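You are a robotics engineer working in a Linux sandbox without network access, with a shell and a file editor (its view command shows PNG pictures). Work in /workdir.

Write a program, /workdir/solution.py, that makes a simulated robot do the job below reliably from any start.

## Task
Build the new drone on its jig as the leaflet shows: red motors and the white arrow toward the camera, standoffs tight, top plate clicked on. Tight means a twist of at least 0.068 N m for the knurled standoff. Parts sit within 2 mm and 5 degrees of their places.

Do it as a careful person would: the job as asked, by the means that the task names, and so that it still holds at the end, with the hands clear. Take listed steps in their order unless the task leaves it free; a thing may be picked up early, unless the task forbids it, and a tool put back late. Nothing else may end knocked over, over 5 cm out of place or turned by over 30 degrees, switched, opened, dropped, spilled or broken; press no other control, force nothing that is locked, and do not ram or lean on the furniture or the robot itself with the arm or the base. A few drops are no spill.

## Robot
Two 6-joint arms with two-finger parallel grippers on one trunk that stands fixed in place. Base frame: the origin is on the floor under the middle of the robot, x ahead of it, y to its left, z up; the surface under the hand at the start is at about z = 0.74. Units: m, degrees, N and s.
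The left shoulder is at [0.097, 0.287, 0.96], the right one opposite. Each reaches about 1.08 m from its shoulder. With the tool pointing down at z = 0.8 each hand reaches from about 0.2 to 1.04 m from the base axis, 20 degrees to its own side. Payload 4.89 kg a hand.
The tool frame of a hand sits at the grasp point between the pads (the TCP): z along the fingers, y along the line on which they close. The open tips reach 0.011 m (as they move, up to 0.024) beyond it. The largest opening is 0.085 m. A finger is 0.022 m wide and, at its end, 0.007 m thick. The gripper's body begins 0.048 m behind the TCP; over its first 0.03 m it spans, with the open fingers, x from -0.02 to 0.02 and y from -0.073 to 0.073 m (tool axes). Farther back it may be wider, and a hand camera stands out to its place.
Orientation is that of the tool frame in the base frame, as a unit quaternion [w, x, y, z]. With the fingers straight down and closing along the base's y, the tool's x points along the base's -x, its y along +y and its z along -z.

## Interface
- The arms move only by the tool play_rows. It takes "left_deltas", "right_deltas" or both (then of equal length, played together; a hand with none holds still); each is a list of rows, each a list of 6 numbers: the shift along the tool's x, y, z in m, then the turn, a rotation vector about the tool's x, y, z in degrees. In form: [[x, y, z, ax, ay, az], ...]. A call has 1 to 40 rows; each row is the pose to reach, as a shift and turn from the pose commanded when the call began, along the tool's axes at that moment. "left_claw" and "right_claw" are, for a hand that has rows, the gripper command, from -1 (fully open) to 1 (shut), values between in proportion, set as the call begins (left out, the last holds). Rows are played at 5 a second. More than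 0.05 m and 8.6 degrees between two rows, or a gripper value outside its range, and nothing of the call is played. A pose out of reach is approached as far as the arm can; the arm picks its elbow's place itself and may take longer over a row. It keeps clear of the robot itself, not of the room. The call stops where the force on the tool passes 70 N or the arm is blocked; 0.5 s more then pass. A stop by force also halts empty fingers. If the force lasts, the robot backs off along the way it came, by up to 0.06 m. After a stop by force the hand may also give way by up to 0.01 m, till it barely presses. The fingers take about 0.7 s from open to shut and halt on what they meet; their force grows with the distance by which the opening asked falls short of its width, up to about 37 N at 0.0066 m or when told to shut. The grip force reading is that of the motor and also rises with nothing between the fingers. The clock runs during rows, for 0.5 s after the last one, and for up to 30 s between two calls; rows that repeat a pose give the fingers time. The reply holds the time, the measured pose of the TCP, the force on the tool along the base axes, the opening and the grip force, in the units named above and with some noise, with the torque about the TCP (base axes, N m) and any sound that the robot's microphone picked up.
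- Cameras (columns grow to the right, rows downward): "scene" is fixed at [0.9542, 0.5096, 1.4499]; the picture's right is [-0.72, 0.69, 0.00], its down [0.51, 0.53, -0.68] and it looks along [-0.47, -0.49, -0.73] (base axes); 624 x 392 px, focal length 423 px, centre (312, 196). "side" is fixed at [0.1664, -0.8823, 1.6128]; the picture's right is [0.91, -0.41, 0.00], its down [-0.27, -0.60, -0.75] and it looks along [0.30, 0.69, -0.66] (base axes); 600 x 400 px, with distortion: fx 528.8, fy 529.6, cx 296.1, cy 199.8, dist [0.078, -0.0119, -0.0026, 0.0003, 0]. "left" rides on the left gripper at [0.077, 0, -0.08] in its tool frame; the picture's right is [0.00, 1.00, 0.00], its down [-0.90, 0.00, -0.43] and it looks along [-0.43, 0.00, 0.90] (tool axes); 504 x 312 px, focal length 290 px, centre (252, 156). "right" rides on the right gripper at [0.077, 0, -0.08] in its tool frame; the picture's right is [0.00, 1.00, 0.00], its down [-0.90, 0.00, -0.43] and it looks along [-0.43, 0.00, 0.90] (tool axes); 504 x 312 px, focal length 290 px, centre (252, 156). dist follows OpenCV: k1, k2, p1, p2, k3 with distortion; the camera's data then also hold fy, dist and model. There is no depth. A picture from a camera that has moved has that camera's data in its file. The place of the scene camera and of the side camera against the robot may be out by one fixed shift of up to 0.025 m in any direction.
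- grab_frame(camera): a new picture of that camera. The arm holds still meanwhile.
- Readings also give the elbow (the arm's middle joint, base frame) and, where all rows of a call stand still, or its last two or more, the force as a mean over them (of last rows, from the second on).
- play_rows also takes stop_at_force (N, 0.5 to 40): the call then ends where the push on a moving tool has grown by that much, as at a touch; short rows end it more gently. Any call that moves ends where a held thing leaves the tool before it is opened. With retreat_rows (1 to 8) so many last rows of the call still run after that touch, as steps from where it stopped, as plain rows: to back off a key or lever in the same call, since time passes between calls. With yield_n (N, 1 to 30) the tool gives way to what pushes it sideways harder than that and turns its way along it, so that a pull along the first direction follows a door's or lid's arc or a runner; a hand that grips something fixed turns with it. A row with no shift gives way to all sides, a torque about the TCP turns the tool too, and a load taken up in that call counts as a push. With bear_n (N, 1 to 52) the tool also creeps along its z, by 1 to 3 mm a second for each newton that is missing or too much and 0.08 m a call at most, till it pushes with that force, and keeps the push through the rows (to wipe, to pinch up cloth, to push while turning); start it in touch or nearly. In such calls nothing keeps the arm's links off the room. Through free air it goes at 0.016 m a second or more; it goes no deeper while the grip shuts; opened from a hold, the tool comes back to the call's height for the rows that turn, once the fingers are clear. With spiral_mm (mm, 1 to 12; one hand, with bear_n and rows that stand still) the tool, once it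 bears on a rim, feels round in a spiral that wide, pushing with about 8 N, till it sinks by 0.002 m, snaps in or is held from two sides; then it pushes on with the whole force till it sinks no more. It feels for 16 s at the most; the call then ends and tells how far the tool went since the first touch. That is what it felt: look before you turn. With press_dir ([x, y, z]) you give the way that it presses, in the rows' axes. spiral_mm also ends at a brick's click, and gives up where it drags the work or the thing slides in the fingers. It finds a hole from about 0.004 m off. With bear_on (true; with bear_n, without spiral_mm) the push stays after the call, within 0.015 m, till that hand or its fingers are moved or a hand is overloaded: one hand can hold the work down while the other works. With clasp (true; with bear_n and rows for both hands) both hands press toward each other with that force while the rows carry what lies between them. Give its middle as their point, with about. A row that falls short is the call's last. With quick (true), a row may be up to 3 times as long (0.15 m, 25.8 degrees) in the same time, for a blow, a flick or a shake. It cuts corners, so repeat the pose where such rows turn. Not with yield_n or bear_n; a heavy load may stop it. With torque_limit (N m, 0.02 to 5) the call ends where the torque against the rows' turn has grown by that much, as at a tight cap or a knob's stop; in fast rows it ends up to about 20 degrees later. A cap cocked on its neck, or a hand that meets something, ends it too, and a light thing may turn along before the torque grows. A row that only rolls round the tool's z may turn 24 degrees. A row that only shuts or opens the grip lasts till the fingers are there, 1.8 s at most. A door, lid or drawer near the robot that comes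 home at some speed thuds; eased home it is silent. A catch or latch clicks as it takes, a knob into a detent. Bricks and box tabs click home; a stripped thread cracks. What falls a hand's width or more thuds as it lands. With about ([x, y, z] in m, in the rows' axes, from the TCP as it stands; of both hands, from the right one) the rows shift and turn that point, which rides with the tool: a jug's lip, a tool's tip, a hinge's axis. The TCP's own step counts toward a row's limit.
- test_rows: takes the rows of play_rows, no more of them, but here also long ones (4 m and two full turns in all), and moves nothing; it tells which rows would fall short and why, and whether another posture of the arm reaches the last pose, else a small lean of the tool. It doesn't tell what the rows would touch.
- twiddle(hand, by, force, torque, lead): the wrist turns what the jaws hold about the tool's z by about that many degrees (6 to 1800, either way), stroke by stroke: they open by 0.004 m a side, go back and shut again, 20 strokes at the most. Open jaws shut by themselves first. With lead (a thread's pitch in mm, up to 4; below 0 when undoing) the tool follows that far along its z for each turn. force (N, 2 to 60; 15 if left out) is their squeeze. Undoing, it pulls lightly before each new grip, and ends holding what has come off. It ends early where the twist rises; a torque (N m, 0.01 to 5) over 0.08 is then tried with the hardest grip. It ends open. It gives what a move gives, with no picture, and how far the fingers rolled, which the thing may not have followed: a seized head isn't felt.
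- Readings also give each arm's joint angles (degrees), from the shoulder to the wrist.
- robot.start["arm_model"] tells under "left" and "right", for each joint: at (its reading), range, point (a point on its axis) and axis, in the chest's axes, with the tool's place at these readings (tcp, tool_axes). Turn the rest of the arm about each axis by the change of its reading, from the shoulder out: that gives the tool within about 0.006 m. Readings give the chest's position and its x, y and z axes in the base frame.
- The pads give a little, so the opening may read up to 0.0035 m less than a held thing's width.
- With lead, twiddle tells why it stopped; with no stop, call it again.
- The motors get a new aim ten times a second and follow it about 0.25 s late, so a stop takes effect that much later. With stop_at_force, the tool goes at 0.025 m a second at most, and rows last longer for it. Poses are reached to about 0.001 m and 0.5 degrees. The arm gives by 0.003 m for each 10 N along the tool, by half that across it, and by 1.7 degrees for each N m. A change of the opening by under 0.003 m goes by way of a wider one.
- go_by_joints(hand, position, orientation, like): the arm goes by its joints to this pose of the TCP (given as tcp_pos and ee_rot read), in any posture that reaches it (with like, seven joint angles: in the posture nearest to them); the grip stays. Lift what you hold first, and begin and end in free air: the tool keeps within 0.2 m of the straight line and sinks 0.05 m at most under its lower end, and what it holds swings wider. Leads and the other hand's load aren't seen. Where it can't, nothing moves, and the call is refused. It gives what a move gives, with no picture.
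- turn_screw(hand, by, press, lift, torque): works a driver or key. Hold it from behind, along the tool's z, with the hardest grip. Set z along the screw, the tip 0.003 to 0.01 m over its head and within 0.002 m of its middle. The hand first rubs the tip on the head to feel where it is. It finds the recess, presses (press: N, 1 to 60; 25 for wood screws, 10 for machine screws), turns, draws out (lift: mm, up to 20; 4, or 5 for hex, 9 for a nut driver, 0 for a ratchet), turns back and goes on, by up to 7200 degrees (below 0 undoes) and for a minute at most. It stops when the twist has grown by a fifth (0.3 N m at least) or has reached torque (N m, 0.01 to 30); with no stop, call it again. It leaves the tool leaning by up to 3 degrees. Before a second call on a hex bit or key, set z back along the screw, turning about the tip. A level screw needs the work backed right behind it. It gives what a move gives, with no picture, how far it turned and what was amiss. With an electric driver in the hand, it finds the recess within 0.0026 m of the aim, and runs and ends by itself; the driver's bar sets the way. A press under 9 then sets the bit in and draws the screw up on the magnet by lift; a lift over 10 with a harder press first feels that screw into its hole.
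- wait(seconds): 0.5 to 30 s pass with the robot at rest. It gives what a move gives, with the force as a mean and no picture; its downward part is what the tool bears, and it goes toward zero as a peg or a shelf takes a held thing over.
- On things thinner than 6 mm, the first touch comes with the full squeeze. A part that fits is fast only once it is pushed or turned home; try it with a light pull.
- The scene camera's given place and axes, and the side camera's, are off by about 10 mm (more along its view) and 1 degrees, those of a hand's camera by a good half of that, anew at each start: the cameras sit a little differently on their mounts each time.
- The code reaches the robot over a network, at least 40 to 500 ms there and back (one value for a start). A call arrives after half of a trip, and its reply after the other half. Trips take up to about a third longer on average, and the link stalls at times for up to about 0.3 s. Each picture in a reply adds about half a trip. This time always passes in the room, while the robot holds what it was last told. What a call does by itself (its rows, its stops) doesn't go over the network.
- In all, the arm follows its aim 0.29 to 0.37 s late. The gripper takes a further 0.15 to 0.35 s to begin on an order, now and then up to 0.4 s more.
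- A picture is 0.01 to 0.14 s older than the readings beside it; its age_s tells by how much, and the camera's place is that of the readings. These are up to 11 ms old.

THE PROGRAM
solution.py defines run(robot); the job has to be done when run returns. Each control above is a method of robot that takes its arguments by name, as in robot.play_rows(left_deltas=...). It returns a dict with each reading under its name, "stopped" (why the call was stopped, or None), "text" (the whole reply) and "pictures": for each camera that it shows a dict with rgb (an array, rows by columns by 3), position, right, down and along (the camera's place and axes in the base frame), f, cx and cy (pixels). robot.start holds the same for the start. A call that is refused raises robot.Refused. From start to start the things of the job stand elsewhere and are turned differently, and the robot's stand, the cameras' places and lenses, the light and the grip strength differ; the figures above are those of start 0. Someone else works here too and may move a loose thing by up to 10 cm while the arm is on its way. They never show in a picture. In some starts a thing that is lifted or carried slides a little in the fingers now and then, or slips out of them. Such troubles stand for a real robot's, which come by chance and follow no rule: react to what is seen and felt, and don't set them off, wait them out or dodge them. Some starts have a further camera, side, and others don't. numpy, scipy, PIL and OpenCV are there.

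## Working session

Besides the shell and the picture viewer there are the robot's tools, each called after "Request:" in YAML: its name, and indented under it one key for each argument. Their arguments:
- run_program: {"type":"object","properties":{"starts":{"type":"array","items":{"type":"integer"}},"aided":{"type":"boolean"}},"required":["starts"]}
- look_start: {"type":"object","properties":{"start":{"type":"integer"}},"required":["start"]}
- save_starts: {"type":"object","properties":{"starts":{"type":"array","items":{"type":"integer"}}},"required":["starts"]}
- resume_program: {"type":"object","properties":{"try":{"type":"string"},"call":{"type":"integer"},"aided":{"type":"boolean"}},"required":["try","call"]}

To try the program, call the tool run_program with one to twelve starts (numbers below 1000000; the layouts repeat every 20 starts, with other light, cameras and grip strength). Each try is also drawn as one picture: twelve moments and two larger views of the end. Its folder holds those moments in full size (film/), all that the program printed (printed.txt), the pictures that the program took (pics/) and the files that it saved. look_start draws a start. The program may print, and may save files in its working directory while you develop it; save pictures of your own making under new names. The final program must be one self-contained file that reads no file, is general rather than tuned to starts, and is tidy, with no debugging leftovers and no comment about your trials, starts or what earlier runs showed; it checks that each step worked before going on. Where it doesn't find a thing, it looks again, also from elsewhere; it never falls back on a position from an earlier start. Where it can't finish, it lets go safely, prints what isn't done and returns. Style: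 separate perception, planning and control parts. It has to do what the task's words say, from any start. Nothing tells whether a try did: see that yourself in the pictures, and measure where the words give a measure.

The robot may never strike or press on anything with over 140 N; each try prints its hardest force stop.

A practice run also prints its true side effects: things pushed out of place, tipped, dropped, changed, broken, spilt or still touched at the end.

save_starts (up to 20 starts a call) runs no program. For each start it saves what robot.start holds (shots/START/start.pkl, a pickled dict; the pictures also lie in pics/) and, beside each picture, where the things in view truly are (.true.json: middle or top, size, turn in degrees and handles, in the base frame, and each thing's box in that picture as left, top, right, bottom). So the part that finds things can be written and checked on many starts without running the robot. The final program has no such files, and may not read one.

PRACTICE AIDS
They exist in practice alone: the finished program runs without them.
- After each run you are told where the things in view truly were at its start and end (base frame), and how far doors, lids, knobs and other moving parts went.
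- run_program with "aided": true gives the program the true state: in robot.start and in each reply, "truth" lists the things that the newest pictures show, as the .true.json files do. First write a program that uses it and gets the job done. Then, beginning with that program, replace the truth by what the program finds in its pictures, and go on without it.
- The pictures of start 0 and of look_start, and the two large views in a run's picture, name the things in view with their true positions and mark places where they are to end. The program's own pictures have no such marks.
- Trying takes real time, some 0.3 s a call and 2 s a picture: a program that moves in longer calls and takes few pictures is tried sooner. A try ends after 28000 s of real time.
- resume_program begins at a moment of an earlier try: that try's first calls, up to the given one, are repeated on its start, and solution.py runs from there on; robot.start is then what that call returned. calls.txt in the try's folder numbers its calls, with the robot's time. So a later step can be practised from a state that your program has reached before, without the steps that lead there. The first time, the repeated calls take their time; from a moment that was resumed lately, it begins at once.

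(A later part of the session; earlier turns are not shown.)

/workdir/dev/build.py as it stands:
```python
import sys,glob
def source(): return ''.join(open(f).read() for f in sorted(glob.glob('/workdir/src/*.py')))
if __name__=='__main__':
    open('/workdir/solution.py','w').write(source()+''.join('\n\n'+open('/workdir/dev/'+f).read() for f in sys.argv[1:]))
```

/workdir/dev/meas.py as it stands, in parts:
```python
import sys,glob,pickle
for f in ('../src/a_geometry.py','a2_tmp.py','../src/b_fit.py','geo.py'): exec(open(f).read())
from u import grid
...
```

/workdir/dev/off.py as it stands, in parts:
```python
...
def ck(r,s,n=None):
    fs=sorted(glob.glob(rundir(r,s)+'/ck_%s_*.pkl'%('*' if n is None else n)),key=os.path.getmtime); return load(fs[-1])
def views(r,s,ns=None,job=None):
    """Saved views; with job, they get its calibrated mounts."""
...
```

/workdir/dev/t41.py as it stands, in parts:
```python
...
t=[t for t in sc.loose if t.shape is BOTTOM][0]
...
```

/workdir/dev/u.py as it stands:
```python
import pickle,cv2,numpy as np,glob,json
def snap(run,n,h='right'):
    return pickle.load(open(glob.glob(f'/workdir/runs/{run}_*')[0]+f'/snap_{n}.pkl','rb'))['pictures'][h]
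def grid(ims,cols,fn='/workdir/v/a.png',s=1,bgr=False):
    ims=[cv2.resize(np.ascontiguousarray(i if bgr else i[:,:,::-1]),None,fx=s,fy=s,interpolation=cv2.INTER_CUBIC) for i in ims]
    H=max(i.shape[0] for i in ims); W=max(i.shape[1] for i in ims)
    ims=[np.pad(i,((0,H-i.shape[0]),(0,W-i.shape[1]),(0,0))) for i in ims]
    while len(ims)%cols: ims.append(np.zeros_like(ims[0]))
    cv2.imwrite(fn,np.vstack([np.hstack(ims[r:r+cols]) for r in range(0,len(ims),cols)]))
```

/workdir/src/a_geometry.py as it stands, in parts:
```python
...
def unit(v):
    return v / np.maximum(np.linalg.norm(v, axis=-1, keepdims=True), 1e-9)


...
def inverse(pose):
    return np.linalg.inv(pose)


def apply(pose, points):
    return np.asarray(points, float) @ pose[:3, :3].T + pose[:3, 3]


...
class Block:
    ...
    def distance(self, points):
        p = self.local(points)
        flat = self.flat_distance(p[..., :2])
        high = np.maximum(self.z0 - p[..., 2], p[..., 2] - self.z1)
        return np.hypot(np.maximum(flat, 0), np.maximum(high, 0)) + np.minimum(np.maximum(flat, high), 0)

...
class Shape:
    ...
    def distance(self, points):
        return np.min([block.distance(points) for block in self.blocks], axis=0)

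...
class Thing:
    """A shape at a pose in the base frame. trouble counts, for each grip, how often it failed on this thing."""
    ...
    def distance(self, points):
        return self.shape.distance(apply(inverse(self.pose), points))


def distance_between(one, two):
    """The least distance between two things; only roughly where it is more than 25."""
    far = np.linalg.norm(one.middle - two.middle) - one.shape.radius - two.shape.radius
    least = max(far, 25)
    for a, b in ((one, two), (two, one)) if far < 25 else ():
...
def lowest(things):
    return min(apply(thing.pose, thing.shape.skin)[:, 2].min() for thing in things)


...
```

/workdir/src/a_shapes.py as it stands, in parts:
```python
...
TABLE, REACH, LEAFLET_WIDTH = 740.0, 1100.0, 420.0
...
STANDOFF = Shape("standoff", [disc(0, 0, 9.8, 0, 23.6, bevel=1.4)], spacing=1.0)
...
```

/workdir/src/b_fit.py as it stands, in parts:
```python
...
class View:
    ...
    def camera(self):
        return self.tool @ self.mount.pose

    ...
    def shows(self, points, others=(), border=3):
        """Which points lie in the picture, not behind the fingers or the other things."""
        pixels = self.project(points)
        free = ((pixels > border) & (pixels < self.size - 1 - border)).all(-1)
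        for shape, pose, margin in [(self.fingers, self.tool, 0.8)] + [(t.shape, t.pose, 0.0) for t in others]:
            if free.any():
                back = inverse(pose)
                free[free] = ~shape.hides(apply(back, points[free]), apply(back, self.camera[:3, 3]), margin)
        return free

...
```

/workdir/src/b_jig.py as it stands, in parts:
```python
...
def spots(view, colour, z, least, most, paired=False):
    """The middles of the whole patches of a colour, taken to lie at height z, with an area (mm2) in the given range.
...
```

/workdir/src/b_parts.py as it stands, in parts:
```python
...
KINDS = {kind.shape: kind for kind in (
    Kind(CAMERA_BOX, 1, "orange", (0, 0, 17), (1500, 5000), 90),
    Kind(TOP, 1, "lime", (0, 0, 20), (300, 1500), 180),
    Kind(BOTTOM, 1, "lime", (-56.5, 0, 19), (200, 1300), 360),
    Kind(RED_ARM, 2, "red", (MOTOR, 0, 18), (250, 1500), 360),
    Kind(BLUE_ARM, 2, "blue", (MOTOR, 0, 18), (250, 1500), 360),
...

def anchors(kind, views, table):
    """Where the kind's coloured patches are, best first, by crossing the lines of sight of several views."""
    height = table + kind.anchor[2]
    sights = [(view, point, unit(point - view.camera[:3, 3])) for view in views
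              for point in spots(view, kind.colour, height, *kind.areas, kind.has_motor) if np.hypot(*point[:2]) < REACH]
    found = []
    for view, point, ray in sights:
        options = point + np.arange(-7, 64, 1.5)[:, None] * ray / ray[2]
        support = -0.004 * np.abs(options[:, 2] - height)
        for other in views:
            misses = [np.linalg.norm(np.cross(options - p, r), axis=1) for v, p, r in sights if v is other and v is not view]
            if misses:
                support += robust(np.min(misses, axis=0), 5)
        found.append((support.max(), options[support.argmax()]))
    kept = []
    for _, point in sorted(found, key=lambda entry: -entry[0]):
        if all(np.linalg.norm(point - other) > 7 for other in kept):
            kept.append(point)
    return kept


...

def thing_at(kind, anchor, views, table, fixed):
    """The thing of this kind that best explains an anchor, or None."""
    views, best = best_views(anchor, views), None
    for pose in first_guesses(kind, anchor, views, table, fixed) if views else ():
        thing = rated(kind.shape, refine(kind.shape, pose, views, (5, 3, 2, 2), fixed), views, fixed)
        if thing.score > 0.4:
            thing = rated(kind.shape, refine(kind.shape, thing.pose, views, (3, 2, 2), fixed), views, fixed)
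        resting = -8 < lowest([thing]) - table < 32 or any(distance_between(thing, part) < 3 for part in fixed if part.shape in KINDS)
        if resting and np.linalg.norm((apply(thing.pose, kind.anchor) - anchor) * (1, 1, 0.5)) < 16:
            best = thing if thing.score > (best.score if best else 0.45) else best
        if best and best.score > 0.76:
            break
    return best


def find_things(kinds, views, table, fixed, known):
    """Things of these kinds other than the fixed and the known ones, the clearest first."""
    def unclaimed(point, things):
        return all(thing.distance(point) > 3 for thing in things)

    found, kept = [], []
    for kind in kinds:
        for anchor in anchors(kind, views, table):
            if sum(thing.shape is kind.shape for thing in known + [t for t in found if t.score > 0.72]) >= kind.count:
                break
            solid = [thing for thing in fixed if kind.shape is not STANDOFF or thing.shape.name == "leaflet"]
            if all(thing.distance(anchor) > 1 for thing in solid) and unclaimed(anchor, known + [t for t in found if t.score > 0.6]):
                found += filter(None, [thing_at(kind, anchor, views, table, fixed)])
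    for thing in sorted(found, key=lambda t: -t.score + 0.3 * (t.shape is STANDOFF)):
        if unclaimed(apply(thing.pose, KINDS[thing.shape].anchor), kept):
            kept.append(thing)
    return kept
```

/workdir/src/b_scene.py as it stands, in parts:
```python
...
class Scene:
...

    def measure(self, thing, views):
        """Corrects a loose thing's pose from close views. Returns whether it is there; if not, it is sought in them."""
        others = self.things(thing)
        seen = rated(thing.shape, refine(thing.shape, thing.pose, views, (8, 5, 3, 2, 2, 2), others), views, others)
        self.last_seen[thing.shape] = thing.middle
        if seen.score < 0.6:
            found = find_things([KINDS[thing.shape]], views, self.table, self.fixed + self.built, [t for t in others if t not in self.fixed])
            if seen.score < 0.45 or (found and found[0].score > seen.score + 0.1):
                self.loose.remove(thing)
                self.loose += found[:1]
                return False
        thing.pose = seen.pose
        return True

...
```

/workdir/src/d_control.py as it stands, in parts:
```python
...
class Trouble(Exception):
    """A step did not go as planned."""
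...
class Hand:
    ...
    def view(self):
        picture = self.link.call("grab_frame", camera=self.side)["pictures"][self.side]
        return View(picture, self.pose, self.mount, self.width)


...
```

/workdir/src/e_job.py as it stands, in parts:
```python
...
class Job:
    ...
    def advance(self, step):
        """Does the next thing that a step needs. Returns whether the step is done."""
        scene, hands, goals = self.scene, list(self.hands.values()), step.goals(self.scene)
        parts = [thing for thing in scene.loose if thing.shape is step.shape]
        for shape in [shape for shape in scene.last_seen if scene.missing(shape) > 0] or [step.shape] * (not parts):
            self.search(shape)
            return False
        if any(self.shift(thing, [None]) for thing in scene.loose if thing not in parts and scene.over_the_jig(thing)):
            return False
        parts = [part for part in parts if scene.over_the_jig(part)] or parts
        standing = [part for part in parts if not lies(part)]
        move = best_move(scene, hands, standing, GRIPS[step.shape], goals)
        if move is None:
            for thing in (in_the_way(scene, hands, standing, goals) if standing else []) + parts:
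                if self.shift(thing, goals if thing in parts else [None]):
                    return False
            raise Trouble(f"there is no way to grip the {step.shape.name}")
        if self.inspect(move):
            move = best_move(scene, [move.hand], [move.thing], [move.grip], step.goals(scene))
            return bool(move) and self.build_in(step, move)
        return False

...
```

View /workdir/v/a.png

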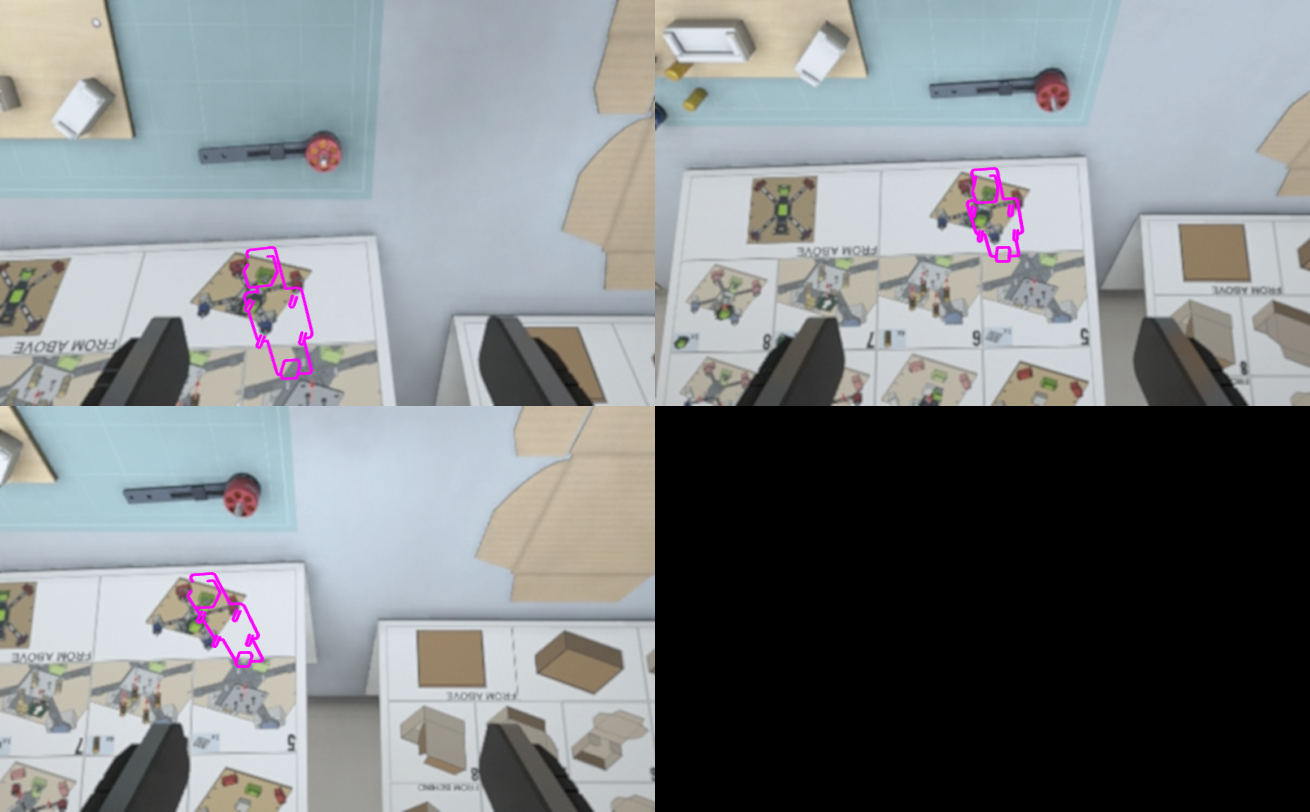

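```bash
cd /workdir; sed -n 222,275p runs/023_start82/log.txt | cut -c1-200; echo ......; sed -n 668,712p runs/023_start79/log.txt | cut -c1-200
```

```text
  #169 grab_frame right
frame [-0.33 -0.4  23.58][ 0.01 -0.1   0.24]
measure red motor arm [ 0.12  0.14 27.  ][-135.22    0.      0.  ] -> True [-0.02  0.11 26.33][-135.01   -0.32   -0.1 ] [0.78, 0.73, 0.7]
CHECK red motor arm True [ 0.6  -0.5   0.34]
STEP 3 True cpu 16
  #170 361s r wait {'seconds': 0.5} [671.9 -73.7 851.8] F [-0.1, -0.3, 0.3] w85.3 g0   
CHECKPOINT 170 step
  #171 364s r rows7 {'claw': -1.0} [ 666.7 -317.5  827.4] F [-0.1, 0.4, -0.8] w85.3 g0   
  #172 grab_frame right
  #173 366s r rows4 {'claw': -1.0} [ 764.5 -342.7  826. ] F [-0.2, 0.2, 0.0] w85.3 g0   
  #174 grab_frame right
  #175 368s r rows3 {'claw': -1.0} [ 719.  -314.8  827.4] F [0.0, -0.4, 0.6] w85.3 g0   
  #176 grab_frame right
measure blue motor arm [  51.47 -162.19   -0.21][-104.96   -0.45    0.29] -> True [  51.4  -162.03    2.09][-104.79    0.57   -0.11] [0.89, 0.86, 0.67]
TAKE right blue motor arm [  51.4  -162.03    2.09][-104.79    0.57   -0.11] grip [107.6    0.    35.93][180.   0. 180.] to [-0.33 -0.4  27.  ][45.01  0.    0.  ]
  #177 372s r rows2 {'claw': 0.14} [ 720.  -315.3  825.2] F [0.3, 0.4, 0.7] w36.7 g0   
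  #178 373s r rows3  [ 720.9 -317.   797.2] F [0.2, 0.4, -0.5] w36.7 g0   
  #179 374s r rows1  [ 720.6 -315.4  797.1] F [0.5, 0.2, 0.6] w36.7 g0   
  #180 377s r rows8 {'stop_at_force': 4} [ 720.3 -316.5  774.9] F [-1.0, 0.8, 0.4] w36.7 g0   
  #181 378s r rows1  [ 720.1 -316.6  775.6] F [-0.7, 1.3, 0.3] w36.7 g0   
  #182 380s r rows2 {'claw': 1.0} [ 720.2 -316.6  775.8] F [-0.3, -0.3, -1.1] w28.3 g45   
  #183 grab_frame right
load blue motor arm [108.15  -0.6   36.02][179.9    0.02 179.84] pin [-0.8  0.2 -0.   0.  -0.  -0.3] 0.66 free [-0.3  0.2 -0.3  0.  -1.4 -0.2]
  #184 383s r rows4  [ 719.6 -316.4  810.1] F [0.1, -0.2, -0.7] w28.3 g45   
  #185 389s r rows21  [769.7  26.1 848.6] F [0.0, -0.8, -1.2] w28.3 g45   
SEAT blue motor arm [-0.33 -0.4  27.  ][45.01  0.    0.  ]
  #186 grab_frame right
follow blue motor arm  pin [-0.7  0.2 -0.   0.   0.  -0.3] 0.82 free [-0.6  0.2 -0.2  0.1  0.6 -0.3] 0.85 
  #187 391s r rows3  [771.6  26.3 820.8] F [0.7, 1.1, 1.7] w28.3 g45   
  #188 392s r rows1  [771.8  25.4 819.7] F [-0.4, 0.0, 1.8] w28.3 g45   
   miss [-0.1 -0.1 17. ]
  #189 397s r rows23 {'stop_at_force': 2} [772.   24.7 804.3] F [0.4, -0.1, 0.1] w28.3 g45 stopped in row 17 (right): TOUCH  
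   miss [ 0.3 -0.8  1.2]
  #190 399s r rows2 {'claw': 0.14} [772.1  24.7 804.7] F [-0.3, 0.1, -0.3] w36.5 g0   
  #191 400s r rows4  [771.7  24.9 844.9] F [-0.3, 0.4, -0.5] w36.5 g0   
  #192 403s r rows3 {'claw': -1.0} [765.7 -50.8 850.9] F [1.1, -0.2, -0.1] w85.2 g0   
  #193 grab_frame right
  #194 406s r rows4 {'claw': -1.0} [696.   20.  851.7] F [-0.2, 0.6, 0.3] w85.2 g0   
  #195 grab_frame right
  #196 408s r rows3 {'claw': -1.0} [718.7 -26.8 851. ] F [0.2, 0.6, 0.6] w85.2 g0   
  #197 grab_frame right
frame [-0.12 -0.49 23.23][ 0.   -0.09  0.24]
measure blue motor arm [-0.33 -0.4  27.  ][45.01  0.    0.  ] -> False [-0.33 -0.4  27.  ][45.01  0.    0.  ] [0.28, 0.29, 0.36]
CHECK blue motor arm False [0.23 0.   0.01]
  #198 415s r rows4 {'claw': -1.0} [752.6  78.1 851.3] F [0.1, 0.7, -0.2] w85.2 g0   
  #199 grab_frame right
  #200 418s r rows3 {'claw': -1.0} [780.8  32.6 853.5] F [0.2, -0.7, 0.5] w85.2 g0   
  #201 grab_frame right
measure blue motor arm [ 5.73 -7.89 47.79][49.51  9.9   0.65] -> True [ 5.45 -8.   48.7 ][49.54 10.27  0.82] [0.86, 0.83]
TAKE right blue motor arm [ 5.45 -8.   48.7 ][49.54 10.27  0.82] grip [107.6    0.    35.93][180.   0. 180.] to [-0.12 -0.49 27.  ][45.  0.  0.]
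  #202 420s r rows2 {'claw': 0.14} [781.4  33.4 854.9] F [-0.7, -0.5, 0.5] w36.7 g0   
  #203 422s r rows4  [777.1  29.7 824.9] F [0.1, 0.5, -0.6] w36.7 g0   
  #204 425s r rows7 {'stop_at_force': 4} [774.3  27.4 804.4] F [-1.3, -0.4, 0.3] w36.7 g0   
  #205 427s r rows2 {'claw': 1.0} [774.3  27.5 804.7] F [-0.4, 0.8, 0.2] w28.0 g45   
......
   miss [ 1.3 -0.6 17.4]
  #539 1082s l rows23 {'stop_at_force': 2} [623.6 -76.5 817.9] F [0.2, -0.5, -0.6] w27.9 g44 stopped in row 5 (left): TOUCH  
   miss [ 0.7 -0.3 15.1]
  #540 1084s l rows4 {'bear_n': 3, 'press_dir': [-0.0007923636949359755, -0.0018368431109879433, 0.9999979990815784]} [624.6 -76.4 816.8] F [1.0, -1.1, 1.7] w27.9 g44   
   miss [ 1.5 -0.  14.4]
  #541 1085s l rows2  [624.  -76.2 823.4] F [0.2, 0.4, 0.7] w27.9 g44   
  #542 grab_frame left
follow blue motor arm  pin [-0.6  0.1 -0.  -0.  -0.  -1.8] 0.78 free [-0.5 -0.  -0.2 -0.1  1.6 -1.5] 0.77 
  #543 1086s l rows1  [622.2 -76.7 818.6] F [0.7, -0.7, -0.4] w27.9 g44   
  #544 1087s l rows1  [622.1 -76.6 819.7] F [0.4, 0.2, 0.4] w27.9 g44   
   miss [-0.4 -0.  16.9]
  #545 1089s l rows23 {'stop_at_force': 2} [622.  -75.9 816.1] F [0.0, -0.8, 0.3] w27.9 g44 stopped in row 6 (left): TOUCH  
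   miss [-0.5  0.7 13.3]
  #546 1090s l rows4 {'bear_n': 3, 'press_dir': [-0.0008007551120706827, -0.0018337292066418634, 0.9999979981122199]} [621.4 -76.3 810.8] F [0.0, -0.7, -0.7] w27.9 g43   
   miss [-1.1  0.3  8. ]
  #547 1092s l rows3  [621.1 -76.5 823.8] F [-0.3, -0.9, -0.9] w27.9 g44   
  #548 grab_frame left
follow blue motor arm  pin [-0.6  0.1 -0.  -0.   0.  -1.8] 0.78 free [-0.4 -0.  -0.3 -0.   1.6 -1.4] 0.76 
  #549 1093s l rows1  [622.8 -76.1 820. ] F [0.6, 0.8, -0.8] w27.9 g43   
  #550 1094s l rows1  [623.9 -74.7 820.3] F [-0.1, -0.6, -0.4] w27.9 g44   
  #551 1095s l rows1  [622.7 -75.  819.7] F [0.1, -0.5, -0.2] w27.9 g44   
   miss [-0.2  0.8 16.4]
  #552 1097s l rows23 {'stop_at_force': 2} [623.5 -74.8 817.1] F [-0.2, 0.6, -0.7] w27.9 g44 stopped in row 7 (left): TOUCH  
   miss [ 0.6  1.  13.8]
  #553 1098s l rows4 {'bear_n': 3, 'press_dir': [0.00525837678630741, 0.0020889442027796565, 0.9999839927647297]} [622.5 -75.1 812.6] F [0.2, -0.1, -0.1] w27.9 g44   
   miss [-0.4  0.7  9.3]
  #554 1099s l rows2  [622.  -74.1 824.1] F [1.3, 0.0, -0.1] w27.9 g44   
  #555 grab_frame left
follow blue motor arm  pin [-0.6  0.1 -0.  -0.   0.  -1.8] 0.75 free [-0.5 -0.  -0.4 -0.1  2.2 -1.5] 0.77 
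  #556 1100s l rows1  [622.9 -77.4 820.3] F [0.1, 0.6, -0.8] w27.9 g44   
   miss [ 0.3 -0.9 17.5]
  #557 1102s l rows23 {'stop_at_force': 2} [621.8 -77.9 815.3] F [0.6, -0.2, -0.6] w27.9 g44 stopped in row 7 (left): TOUCH  
   miss [-0.8 -1.4 12.5]
  #558 1104s l rows4 {'bear_n': 3, 'press_dir': [-0.0008007551120706827, -0.0018337292066418634, 0.9999979981122199]} [623.2 -77.2 811.4] F [0.3, 1.0, -0.2] w27.9 g43   
   miss [ 0.4 -0.8  8.7]
  #559 1105s l rows3  [623.2 -77.3 824.5] F [0.4, -0.4, -0.9] w27.9 g44   
TROUBLE the blue motor arm does not go into its place
RECOVER
  #560 1107s l rows4  [623.4 -77.1 857.7] F [0.4, -0.1, -0.7] w27.9 g44   
  #561 1109s l rows4  [623.1 -77.3 892.7] F [-1.0, -0.7, -0.9] w27.9 g44   
  #562 1111s l rows7  [ 575.9 -199.5  820.7] F [0.3, 0.1, 0.2] w27.6 g44   
  #563 grab_frame left
follow blue motor arm SLID pin [ 0.2 -0.3 -0.5  0.1 -2.1 -6.2] 0.78 free [ 0.1 -0.4 -0.7 -0.1  0.1 -5.6] 0.78 
  #564 1123s l rows4  [ 576.4 -200.   790. ] F [0.0, -0.8, -0.5] w27.6 g44   
  #565 1126s l rows15 {'stop_at_force': 2.5} [ 577.4 -199.7  775.9] F [0.4, 0.8, 0.6] w27.6 g44 stopped in row 12 (left): TOUCH  
```

```bash
cd /workdir; cat dev/x_drop.py; for r in 018 019 022; do for d in runs/${r}_start*; do grep -E "TROUBLE.*(left the|slid|stopped on)" $d/log.txt | sed "s|^|$(basename $d) |" | cut -c1-150; done; done
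```

```text
# practice of the recovery: the hand lets go at random moments of a carry
_RNG=np.random.default_rng(int(os.getcwd().split('_start')[-1]) if '_start' in os.getcwd() else 1); _DROPS=[0]
_go=Job.go
def _go_drop(s,hand,goal,opening=None):
    if hand.load and _DROPS[0]<DROP_MAX and _RNG.random()<DROP_P.get(hand.load.shape,0.3):
        route=s.route(hand,goal,opening)
        if route:
            _DROPS[0]+=1; poses=hand.arm.path([hand.pose]+route,25); poses+=poses[-1:]*3; k=int(_RNG.integers(1,len(poses)-2))
            hand.play(poses[:k]); hand.play(poses[k:k+3],hand.width+25); hand.hold(0)
            log('FORCED DROP',hand.load.shape.name,k,len(poses),_rel(hand.pose@hand.load.pose)); raise Trouble('forced drop')
    return _go(s,hand,goal,opening)
Job.go=_go_drop
DROP_MAX,DROP_P=4,{STANDOFF:0.1,CONTROLLER:0.4,TOP:0.4}
018_start31 TROUBLE the right hand stopped on its way: stopped in row 11 (right hand): the held thing left the tool; the commanded pose is now the mea
018_start32 TROUBLE the right hand stopped on its way: stopped in row 13 (right hand): the held thing left the tool; the commanded pose is now the mea
019_start26 TROUBLE the right hand stopped on its way: stopped in row 10 (right hand): the held thing left the tool; the commanded pose is now the mea
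019_start26 TROUBLE the right hand stopped on its way: stopped in row 7 (right hand): the held thing left the tool; the commanded pose is now the meas
019_start26 TROUBLE the right hand stopped on its way: stopped in row 1 (right hand): the held thing left the tool; the commanded pose is now the meas
019_start53 TROUBLE the left hand stopped on its way: stopped in row 1 (left hand): the held thing left the tool; the commanded pose is now the measur
019_start53 TROUBLE the right hand stopped on its way: stopped in row 1 (right hand): the held thing left the tool; the commanded pose is now the meas
019_start54 TROUBLE the left hand stopped on its way: stopped in row 8 (left hand): the held thing left the tool; the commanded pose is now the measur
019_start54 TROUBLE the right hand stopped on its way: stopped in row 15 (right hand): the held thing left the tool; the commanded pose is now the mea
022_start62 TROUBLE the left hand stopped on its way: stopped in row 4 (left hand): the held thing left the tool; the commanded pose is now the measur
022_start62 TROUBLE the bottom plate has left the fingers
022_start65 TROUBLE the right hand stopped on its way: stopped in row 7 (right hand): the held thing left the tool; the commanded pose is now the meas
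022_start65 TROUBLE the right hand stopped on its way: stopped in row 1 (right hand): the held thing left the tool; the commanded pose is now the meas
022_start66 TROUBLE the right hand stopped on its way: stopped in row 1 (right hand): the held thing left the tool; the commanded pose is now the meas
022_start67 TROUBLE the right hand stopped on its way: stopped in row 8 (right hand): the held thing left the tool; the commanded pose is now the meas
022_start71 TROUBLE the standoff has left the fingers
```

```bash
cd /workdir; sed -n 505,670p runs/023_start79/log.txt | grep -vE "^  #|miss" | cut -c1-200; cat > dev/t43.py <<'E'
from off import *
job=ck(23,82); A=views(23,82,[186,193,195,197],job)
job=ck(23,79); B=views(23,79,[542,548],job)
grid([v.rgb for v in A+B],3)
E
cd dev; python3 t43.py
```

```text
follow red motor arm  pin [-0.4  1.4 -0.  -0.   0.  -0.1] 0.60 free [ 0.1  0.9 -0.5  0.2  0.4  0.3] 0.64 
measure red motor arm [  32.45 -184.47    6.6 ][179.98  -4.    90.  ] -> True [  31.86 -184.06    5.73][-179.78   -3.86   89.92] [0.69, 0.72, 0.74]
TAKE right red motor arm [  31.86 -184.06    5.73][-179.78   -3.86   89.92] grip [112.6   17.29  30.68][  90.   58. -180.] to [  32.62 -174.15    6.7 ][179.98   0.    28.  ]
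load red motor arm [  16.35 -111.98   31.5 ][  90.04    0.43 -122.28] pin [-0.7 -0.3 -0.  -0.  -0.   0.5] 0.57 free [-1.4 -0.3  1.   0.   3.5  0.5]
follow red motor arm  pin [-0.5 -0.3 -0.  -0.  -0.   0.3] 0.69 free [-1.  -0.3  0.5  0.1  2.5  0.4] 0.77 
measure red motor arm [  32.62 -174.15    0.  ][179.98   0.     0.  ] -> False [  32.62 -174.15    0.  ][179.98   0.     0.  ] [0.07, 0.09, 0.07]
measure red motor arm [  32.48 -176.58    0.54][172.66   0.06   0.15] -> True [  32.54 -176.82    0.44][172.64   0.07   0.54] [0.87, 0.86, 0.68]
TAKE right red motor arm [  32.54 -176.82    0.44][172.64   0.07   0.54] grip [107.6    0.    35.93][180.   0. 180.] to [-0.27 -0.54 27.  ][-135.18    0.      0.  ]
load red motor arm [107.39  -0.38  36.74][179.89   0.01 179.77] pin [-0.4  0.2 -0.   0.   0.  -0.5] 0.70 free [-0.4  0.2 -0.1  0.1  0.6 -0.5]
SEAT red motor arm [-0.27 -0.54 27.  ][-135.18    0.      0.  ]
follow red motor arm  pin [-0.6  0.3  0.   0.   0.  -0.4] 0.73 free [-0.3  0.3 -0.4 -0.1  1.2 -0.4] 0.76 
frame [ 0.43 -0.33 23.52][ 0.06 -0.11 -0.11]
measure red motor arm [-0.27 -0.54 27.  ][-135.18    0.      0.  ] -> True [ 0.89 -0.24 27.68][-135.65    0.32    0.38] [0.76, 0.68, 0.6]
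CHECK red motor arm True [0.41 0.52 0.86]
STEP 3 True cpu 24
CHECKPOINT 475 step
measure blue motor arm [193.63 402.94  -0.34][-105.45    0.1     0.21] -> True [192.93 402.92   0.76][-105.35    0.23   -0.09] [0.9, 0.9, 0.78]
TAKE left blue motor arm [192.93 402.92   0.76][-105.35    0.23   -0.09] grip [107.6    0.    35.93][180.   0. 180.] to [ 0.43 -0.33 27.  ][45.06  0.    0.  ]
load blue motor arm [108.32  -0.08  35.73][ 179.73   -0.2  -179.7 ] pin [-0.6 -0.6 -0.   0.  -0.   0.6] 0.78 free [-0.2 -0.6 -0.5  0.   0.8  0.6]
SEAT blue motor arm [ 0.43 -0.33 27.  ][45.06  0.    0.  ]
follow blue motor arm  pin [-0.5 -0.6 -0.   0.   0.   0.5] 0.82 free [-0.6 -0.6  0.   0.1  1.2  0.5] 0.84 
frame [ 0.82 -0.41 23.42][-0.11 -0.11 -0.11]
measure blue motor arm [ 0.43 -0.33 27.  ][45.06  0.    0.  ] -> True [ 0.95 -0.77 26.64][45.11  0.09  0.06] [0.76, 0.73, 0.77]
CHECK blue motor arm True [ 0.28 -0.4   0.25]
STEP 4 True cpu 3
CHECKPOINT 504 step
measure blue motor arm [ 64.96 147.9    0.51][108.     0.08  -0.81] -> True [ 64.86 147.42   0.79][107.98   0.46   0.24] [0.91, 0.88, 0.81]
TAKE left blue motor arm [ 64.86 147.42   0.79][107.98   0.46   0.24] grip [107.6    0.    35.93][180.   0. 180.] to [ 0.82 -0.41 27.  ][-45.11   0.     0.  ]
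load blue motor arm [108.06  -0.41  36.02][179.98   0.   180.  ] pin [-0.5  0.1  0.  -0.   0.  -0.5] 0.79 free [-0.4  0.1 -0.1 -0.2  0.8 -0.6]
SEAT blue motor arm [ 0.82 -0.41 27.  ][-45.11   0.     0.  ]
follow blue motor arm  pin [-0.4  0.1 -0.  -0.  -0.  -1.5] 0.82 free [-0.2 -0.  -0.3  0.  -0.2 -1.4] 0.81 
follow blue motor arm  pin [-0.5  0.1 -0.  -0.  -0.  -1.6] 0.77 free [-0.8  0.   0.3 -0.1 -0.5 -1.5] 0.78 
follow blue motor arm  pin [-0.6  0.1 -0.  -0.  -0.  -1.6] 0.77 free [-0.6 -0.   0.  -0.1  0.3 -1.5] 0.76 
```

View /workdir/v/a.png

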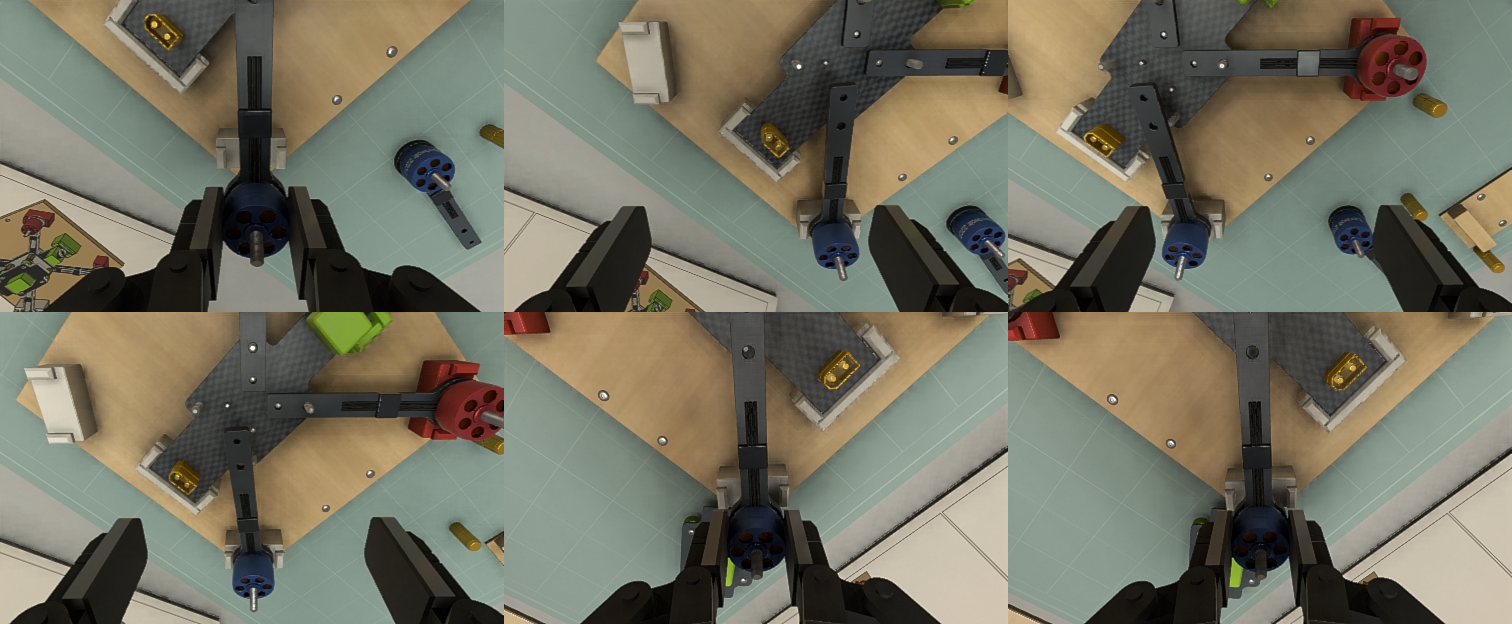

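```bash
cd /workdir; for r in 018 019 022 023; do for d in runs/${r}_start*; do awk -v n=$(basename $d) '/^TAKE/{t=$0} /^  #[0-9]+ [0-9]+s/{p=l; l=$0} /TROUBLE.*(left the|slid)/{split(t,a,"["); print n, a[1], "|", substr(l,1,95); w=1} w&&/^found|^measure/{print "      ->", substr($0,1,90); w=0}' $d/log.txt; done; done
```

```text
018_start31 TAKE right blue motor arm  |   #210 390s r rows17  [ 805.7 -102.5  836.1] F [-1.0, 0.1, 0.3] w0.0 g29 stopped in row 11 (rig
      -> found blue motor arm [  28.73 -205.79    0.19][48.52 -0.13 -1.5 ] 0.75
018_start32 TAKE right red motor arm  |   #152 254s r rows20  [ 509.9 -147.6  832.3] F [-0.1, 0.2, 0.9] w0.1 g36 stopped in row 13 (rig
      -> found red motor arm [-104.14 -195.62   -0.03][111.56  -0.02  -0.3 ] 0.81
019_start26 TAKE right red motor arm  |   #127 251s r rows12  [ 658.1 -144.4  841.9] F [0.4, -1.6, -1.1] w0.1 g30 stopped in row 10 (ri
      -> found red motor arm [ -14.2  -283.15    0.25][84.81  0.01  0.01] 0.87
019_start26 TAKE right red motor arm  |   #181 336s r rows21  [823.  -66.5 841.1] F [0.2, 0.5, -1.1] w0.1 g32 stopped in row 7 (right):
      -> found red motor arm [100.53 -33.21  10.92][52.09  5.11  0.43] 0.86
019_start26 TAKE right blue motor arm  |   #233 417s r rows19  [ 830.2 -363.1  811.9] F [-0.1, -1.0, 0.9] w0.0 g32 stopped in row 1 (rig
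      -> found blue motor arm [ 141.99 -146.74   -0.5 ][-93.99  -0.44   0.83] 0.78
019_start53 TAKE left red motor arm  |   #100 177s l rows9  [834.1  44.5 810.5] F [0.1, -0.3, 0.1] w0.1 g22 stopped in row 1 (left): t
      -> found red motor arm [120.18 -30.56  -0.18][81.7  -0.22 -0.66] 0.89
019_start53 TAKE right blue motor arm  |   #178 304s r rows8  [ 822.8 -203.1  809.5] F [-0.5, -1.0, 0.2] w0.1 g21 stopped in row 1 (righ
      -> found blue motor arm [ 125.19 -262.32   -0.2 ][89.21  0.1  -0.54] 0.77
019_start54 TAKE left bottom plate  |   #70 120s l rows21  [560.5 285.8 829.6] F [-0.4, -0.3, 0.2] w0.0 g32 stopped in row 8 (left): 
      -> found bottom plate [-141.29  280.59    8.77][-140.46   -7.4     0.18] 0.74
019_start54 TAKE right flight controller  |   #553 1274s r rows20  [607.3 -49.3 829.3] F [0.1, 0.2, -0.4] w0.0 g32 stopped in row 15 (right
      -> found flight controller [ -49.33 -124.32   -0.02][179.45  -2.68   1.99] 0.81
022_start62 TAKE left bottom plate  |   #129 200s l rows4  [479.  232.7 804.3] F [0.2, 0.4, 0.6] w0.0 g25 stopped in row 4 (left): th
      -> found bottom plate [-170.72  236.11   19.01][-42.23  -9.76  20.69] 0.47
022_start62 TAKE left bottom plate  |   #217 321s l rows1  [639.3 -53.5 811.9] F [2.2, -1.7, 6.5] w0.0 g21   
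022_start65 TAKE right clamp plate  |   #69 142s r rows7  [ 526.  -240.1  817.1] F [-0.3, 0.6, 0.7] w0.0 g32 stopped in row 7 (right)
      -> found clamp plate [-133.19  -26.55    4.14][61.22 -3.18 -5.48] 0.78
022_start65 TAKE right top plate  |   #588 1409s r rows13  [ 644.1 -406.7  809.7] F [0.1, -0.4, -0.2] w0.0 g31 stopped in row 1 (ri
      -> found top plate [ -51.09 -256.25    0.06][95.96 -0.48 -0.15] 0.69
022_start66 TAKE right blue motor arm  |   #229 385s r rows22  [725.2 169.6 809.3] F [1.0, -0.6, -1.4] w0.0 g21 stopped in row 1 (right)
      -> found blue motor arm [137.69 268.77  -0.36][176.51  -0.06  -0.52] 0.79
022_start67 TAKE right blue motor arm  |   #215 382s r rows8  [723.   70.1 847.1] F [0.6, -0.4, -0.2] w0.0 g26 stopped in row 8 (right):
      -> measure blue motor arm [113.44  26.55   0.39][-74.4   -0.21  -0.75] -> False [113.44  26.5
022_start71 TAKE right standoff  |   #403 988s r twiddle {'by': 1800, 'force': 15, 'torque': 0.08, 'lead': 0.5} [716.4 -21.5 812.2
      -> measure standoff [ 20.99 -21.43  33.5 ][39.93  0.    0.  ] -> False [ 20.99 -21.43  33.5 ]
023_start73 TAKE right red motor arm  |   #250 484s r rows14  [ 546.5 -194.5  834.5] F [0.0, 0.3, 0.0] w0.0 g32 stopped in row 8 (right
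      -> found red motor arm [ -46.21 -218.35   -0.11][156.38  -0.15  -0.1 ] 0.83
023_start74 TAKE left bottom plate  |   #70 131s l rows21  [565.9 235.7 830.6] F [-0.8, -0.8, -0.2] w0.1 g18 stopped in row 12 (left)
      -> found bottom plate [-141.77  275.13    8.88][-171.67   -7.64    0.07] 0.74
023_start74 TAKE left red motor arm  |   #151 260s l rows12  [704.2 352.4 825.1] F [0.3, -0.2, 0.3] w0.2 g16 stopped in row 8 (left): 
      -> found red motor arm [142.12 328.85  -0.54][169.93  -0.19  -0.2 ] 0.81
023_start75 TAKE left bottom plate  |   #187 354s l rows7  [588.  -51.3 841.5] F [-0.2, -0.5, -0.6] w0.0 g31   
      -> found bottom plate [263.88 151.57  20.16][-156.37  -15.85  -30.26] 0.73
```

```bash
cd /workdir; python3 - <<'E'
import re
def sub(f,a,b):
    s=open(f).read(); assert s.count(a)==1,(f,a,s.count(a)); open(f,'w').write(s.replace(a,b))
sub('src/b_parts.py','''def thing_at(kind, anchor, views, table, fixed):''','''def can_rest(thing, table, fixed):
    """Whether the thing is held up by the table, the jig or a built part, and not sunk into anything."""
    gaps = [(other.shape in KINDS, distance_between(thing, other)) for other in fixed]
    held_up = -8 < lowest([thing]) - table < 32 or any(is_part and distance < 3 for is_part, distance in gaps)
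    return held_up and all(distance > -7 for _, distance in gaps)


def thing_at(kind, anchor, views, table, fixed):''')
sub('src/b_parts.py','''        resting = -8 < lowest([thing]) - table < 32 or any(distance_between(thing, part) < 3 for part in fixed if part.shape in KINDS)
        if resting and np.linalg.norm((apply(thing.pose, kind.anchor) - anchor) * (1, 1, 0.5)) < 16:
            best = thing if thing.score > (best.score if best else 0.45) else best
''','''        at_anchor = np.linalg.norm((apply(thing.pose, kind.anchor) - anchor) * (1, 1, 0.5)) < 16
        if thing.score > (best.score if best else 0.45) and at_anchor and can_rest(thing, table, fixed):
            best = thing
''')
sub('src/b_parts.py','''def anchors(kind, views, table):
    """Where the kind's coloured patches are, best first, by crossing the lines of sight of several views."""
    height = table + kind.anchor[2]
    sights = [(view, point, unit(point - view.camera[:3, 3])) for view in views
              for point in spots(view, kind.colour, height, *kind.areas, kind.has_motor) if np.hypot(*point[:2]) < REACH]
''','''def anchors(kind, views, table, leaflets):
    """Where the kind's coloured patches are, best first, by crossing the lines of sight of several views."""
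    height = table + kind.anchor[2]
    sights = [(view, point, unit(point - view.camera[:3, 3])) for view in views
              for point in spots(view, kind.colour, height, *kind.areas, kind.has_motor)
              if np.hypot(*point[:2]) < REACH and not any(leaflet.hides(point[None], view)[0] for leaflet in leaflets)]
''')
sub('src/b_parts.py','''    found, kept = [], []
    for kind in kinds:
        for anchor in anchors(kind, views, table):''','''    found, kept, leaflets = [], [], [thing for thing in fixed if thing.shape.name == "leaflet"]
    for kind in kinds:
        for anchor in anchors(kind, views, table, leaflets):''')
sub('src/b_parts.py','''            solid = [thing for thing in fixed if kind.shape is not STANDOFF or thing.shape.name == "leaflet"]
''','''            solid = leaflets if kind.shape is STANDOFF else fixed
''')
sub('src/a_geometry.py','''        return self.shape.distance(apply(inverse(self.pose), points))

''','''        return self.shape.distance(apply(inverse(self.pose), points))

    def hides(self, points, view, margin=0.0):
        back = inverse(self.pose)
        return self.shape.hides(apply(back, points), apply(back, view.camera[:3, 3]), margin)

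''')
sub('src/b_fit.py','''        for shape, pose, margin in [(self.fingers, self.tool, 0.8)] + [(t.shape, t.pose, 0.0) for t in others]:
            if free.any():
                back = inverse(pose)
                free[free] = ~shape.hides(apply(back, points[free]), apply(back, self.camera[:3, 3]), margin)
''','''        for thing, margin in [(Thing(self.fingers, self.tool), 0.8)] + [(other, 0.0) for other in others]:
            if free.any():
                free[free] = ~thing.hides(points[free], self, margin)
''')
sub('src/b_scene.py','''    def measure(self, thing, views):''','''    def forget(self, thing):
        """Counts a loose thing as missing, to be sought first where it was."""
        self.last_seen[thing.shape] = thing.middle
        self.loose.remove(thing)

    def measure(self, thing, views):''')
sub('src/b_scene.py','''        self.last_seen[thing.shape] = thing.middle
        if seen.score < 0.6:''','''        if seen.score < 0.6:''')
sub('src/b_scene.py','''                self.loose.remove(thing)
                self.loose += found[:1]''','''                self.forget(thing)
                self.loose += found[:1]''')
sub('src/e_job.py','''            raise Trouble(f"there is no way to grip the {step.shape.name}")''','''            for part in parts:
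                scene.forget(part)
            raise Trouble(f"there is no way to grip the {step.shape.name}")''')
E
grep -n "last_seen" src/*.py; for s in 75 87 91; do echo == $s; grep -E "^(found|measure|TROUBLE|TAKE|FORCED)" runs/023_start$s/log.txt | uniq | tail -6 | cut -c1-170; ls runs/023_start$s/ck*; done; cat dev/t37.py dev/t41.py
```

```text
src/b_scene.py:59:        self.loose, self.built, self.last_seen = [], [], {}
src/b_scene.py:78:        self.last_seen[thing.shape] = thing.middle
src/e_job.py:125:        scene, near = self.scene, self.scene.last_seen.pop(shape, None)
src/e_job.py:275:                scene.last_seen[hand.load.shape], hand.load = hand.pose[:3, 3], None
src/e_job.py:294:        for shape in [shape for shape in scene.last_seen if scene.missing(shape) > 0] or [step.shape] * (not parts):
== 75
found bottom plate [-0.62 25.64 20.76][ 25.13   6.92 -16.16] 0.66
measure bottom plate [-0.62 25.64 20.76][ 25.13   6.92 -16.16] -> True [-1.08 26.08 20.79][ 25.14   6.73 -16.08] [0.73, 0.82, 0.76]
TAKE left bottom plate [-1.08 26.08 20.79][ 25.14   6.73 -16.08] grip [-56.5   -0.    33.76][ -0.   0. 180.] to [ 0.  0. 24.][-0.  0.  0.]
TROUBLE the bottom plate has left the fingers
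found bottom plate [263.88 151.57  20.16][-156.37  -15.85  -30.26] 0.73
TROUBLE there is no way to grip the bottom plate
runs/023_start75/ck_55_111.2.pkl
== 87
measure bottom plate [-221.19  289.28   -0.39][103.19   0.93  -0.13] -> True [-220.7   289.29    0.12][103.11  -0.11   0.43] [0.75, 0.71, 0.76]
TAKE left bottom plate [-220.7   289.29    0.12][103.11  -0.11   0.43] grip [-56.5   -0.    33.76][ -0.   0. 180.] to [-0.  0. 24.][0. 0. 0.]
FORCED DROP bottom plate 11 17 [ 0.01 -0.33 69.55][-0.13 -0.16 -0.03]
TROUBLE forced drop
found bottom plate [-27.77  52.26   6.65][11.86  0.47 -0.38] 0.75
TROUBLE there is no way to grip the bottom plate
runs/023_start87/ck_55_119.4.pkl
== 91
measure blue motor arm [ 24.92 139.96   0.74][28.99  0.12 -0.67] -> True [ 25.16 139.27   1.76][29.33  0.52  0.07] [0.92, 0.89, 0.79]
TAKE left blue motor arm [ 25.16 139.27   1.76][29.33  0.52  0.07] grip [107.6    0.    35.93][180.   0. 180.] to [-0.11  0.84 27.  ][45.03  0.    0.  ]
FORCED DROP blue motor arm 6 10 [ 0.08 -0.59 71.76][45.45 -0.35 -0.36]
TROUBLE forced drop
found blue motor arm [-9.73 53.05 16.38][ -0.67 -11.08 137.9 ] 0.61
TROUBLE there is no way to grip the blue motor arm
runs/023_start91/ck_104_196.7.pkl
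runs/023_start91/ck_138_243.2.pkl
runs/023_start91/ck_196_330.6.pkl
runs/023_start91/ck_55_108.2.pkl
from off import *
job=ck(22,67); sc=job.scene; hands=list(job.hands.values())
q=pickle.load(open('/tmp/q67.pkl','rb'))
A=Thing(BLUE_ARM,q)
for name,D in (('shift',SHIFTING_GRIPS),('lying',LYING_GRIPS),('raise',RAISING_GRIPS)):
  for sh,G in D.items():
    fine=Thing(Shape('b',sh.blocks,skin_spacing=2),np.eye(4)); d=np.array([distance_between(Thing(finger_shape(round(g.openings[0])),g.pose),fine) for g in G]); print(name,sh.name,len(G),'self clearance min %.1f'%d.min(),(d<1).sum())
sc.loose=[t for t in sc.loose if t.shape is not BLUE_ARM]; B=Thing(BLUE_ARM,sc.jig@frame((121.1,26.6,0),-73.8)); sc.loose+=[A,B]
st=STEPS[3]; goals=st.goals(sc)
def show(m): return m and (m.hand.side,'AB'[m.thing is B],ps(m.grip.pose),m.grip.width,round(room(m.thing.pose@m.grip.pose,m.grip.openings[0],sc.things(m.thing),sc.table),1),m.goal is not None and ps(inverse(sc.jig)@m.goal))
t0=time.time(); m=plan_shift(sc,hands,A,goals,True); print(show(m),time.time()-t0)
if m: A.pose=m.goal; print(show(plan_shift(sc,hands,A,goals,True)),time.time()-t0)
from off import *
job=ck(23,76); sc=job.scene; hands=list(job.hands.values())
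t=[t for t in sc.loose if t.shape is BOTTOM][0]
for g in SHIFTING_GRIPS[BOTTOM]:
    tool=t.pose@g.pose; print(ps(tool)[-24:],{o.shape.name:round(room(tool,g.openings[0],[o],sc.table),1) for o in sc.things(t) if room(tool,g.openings[0],[o],sc.table)<6},[reaches(h.arm,tool,sc) for h in hands])
```

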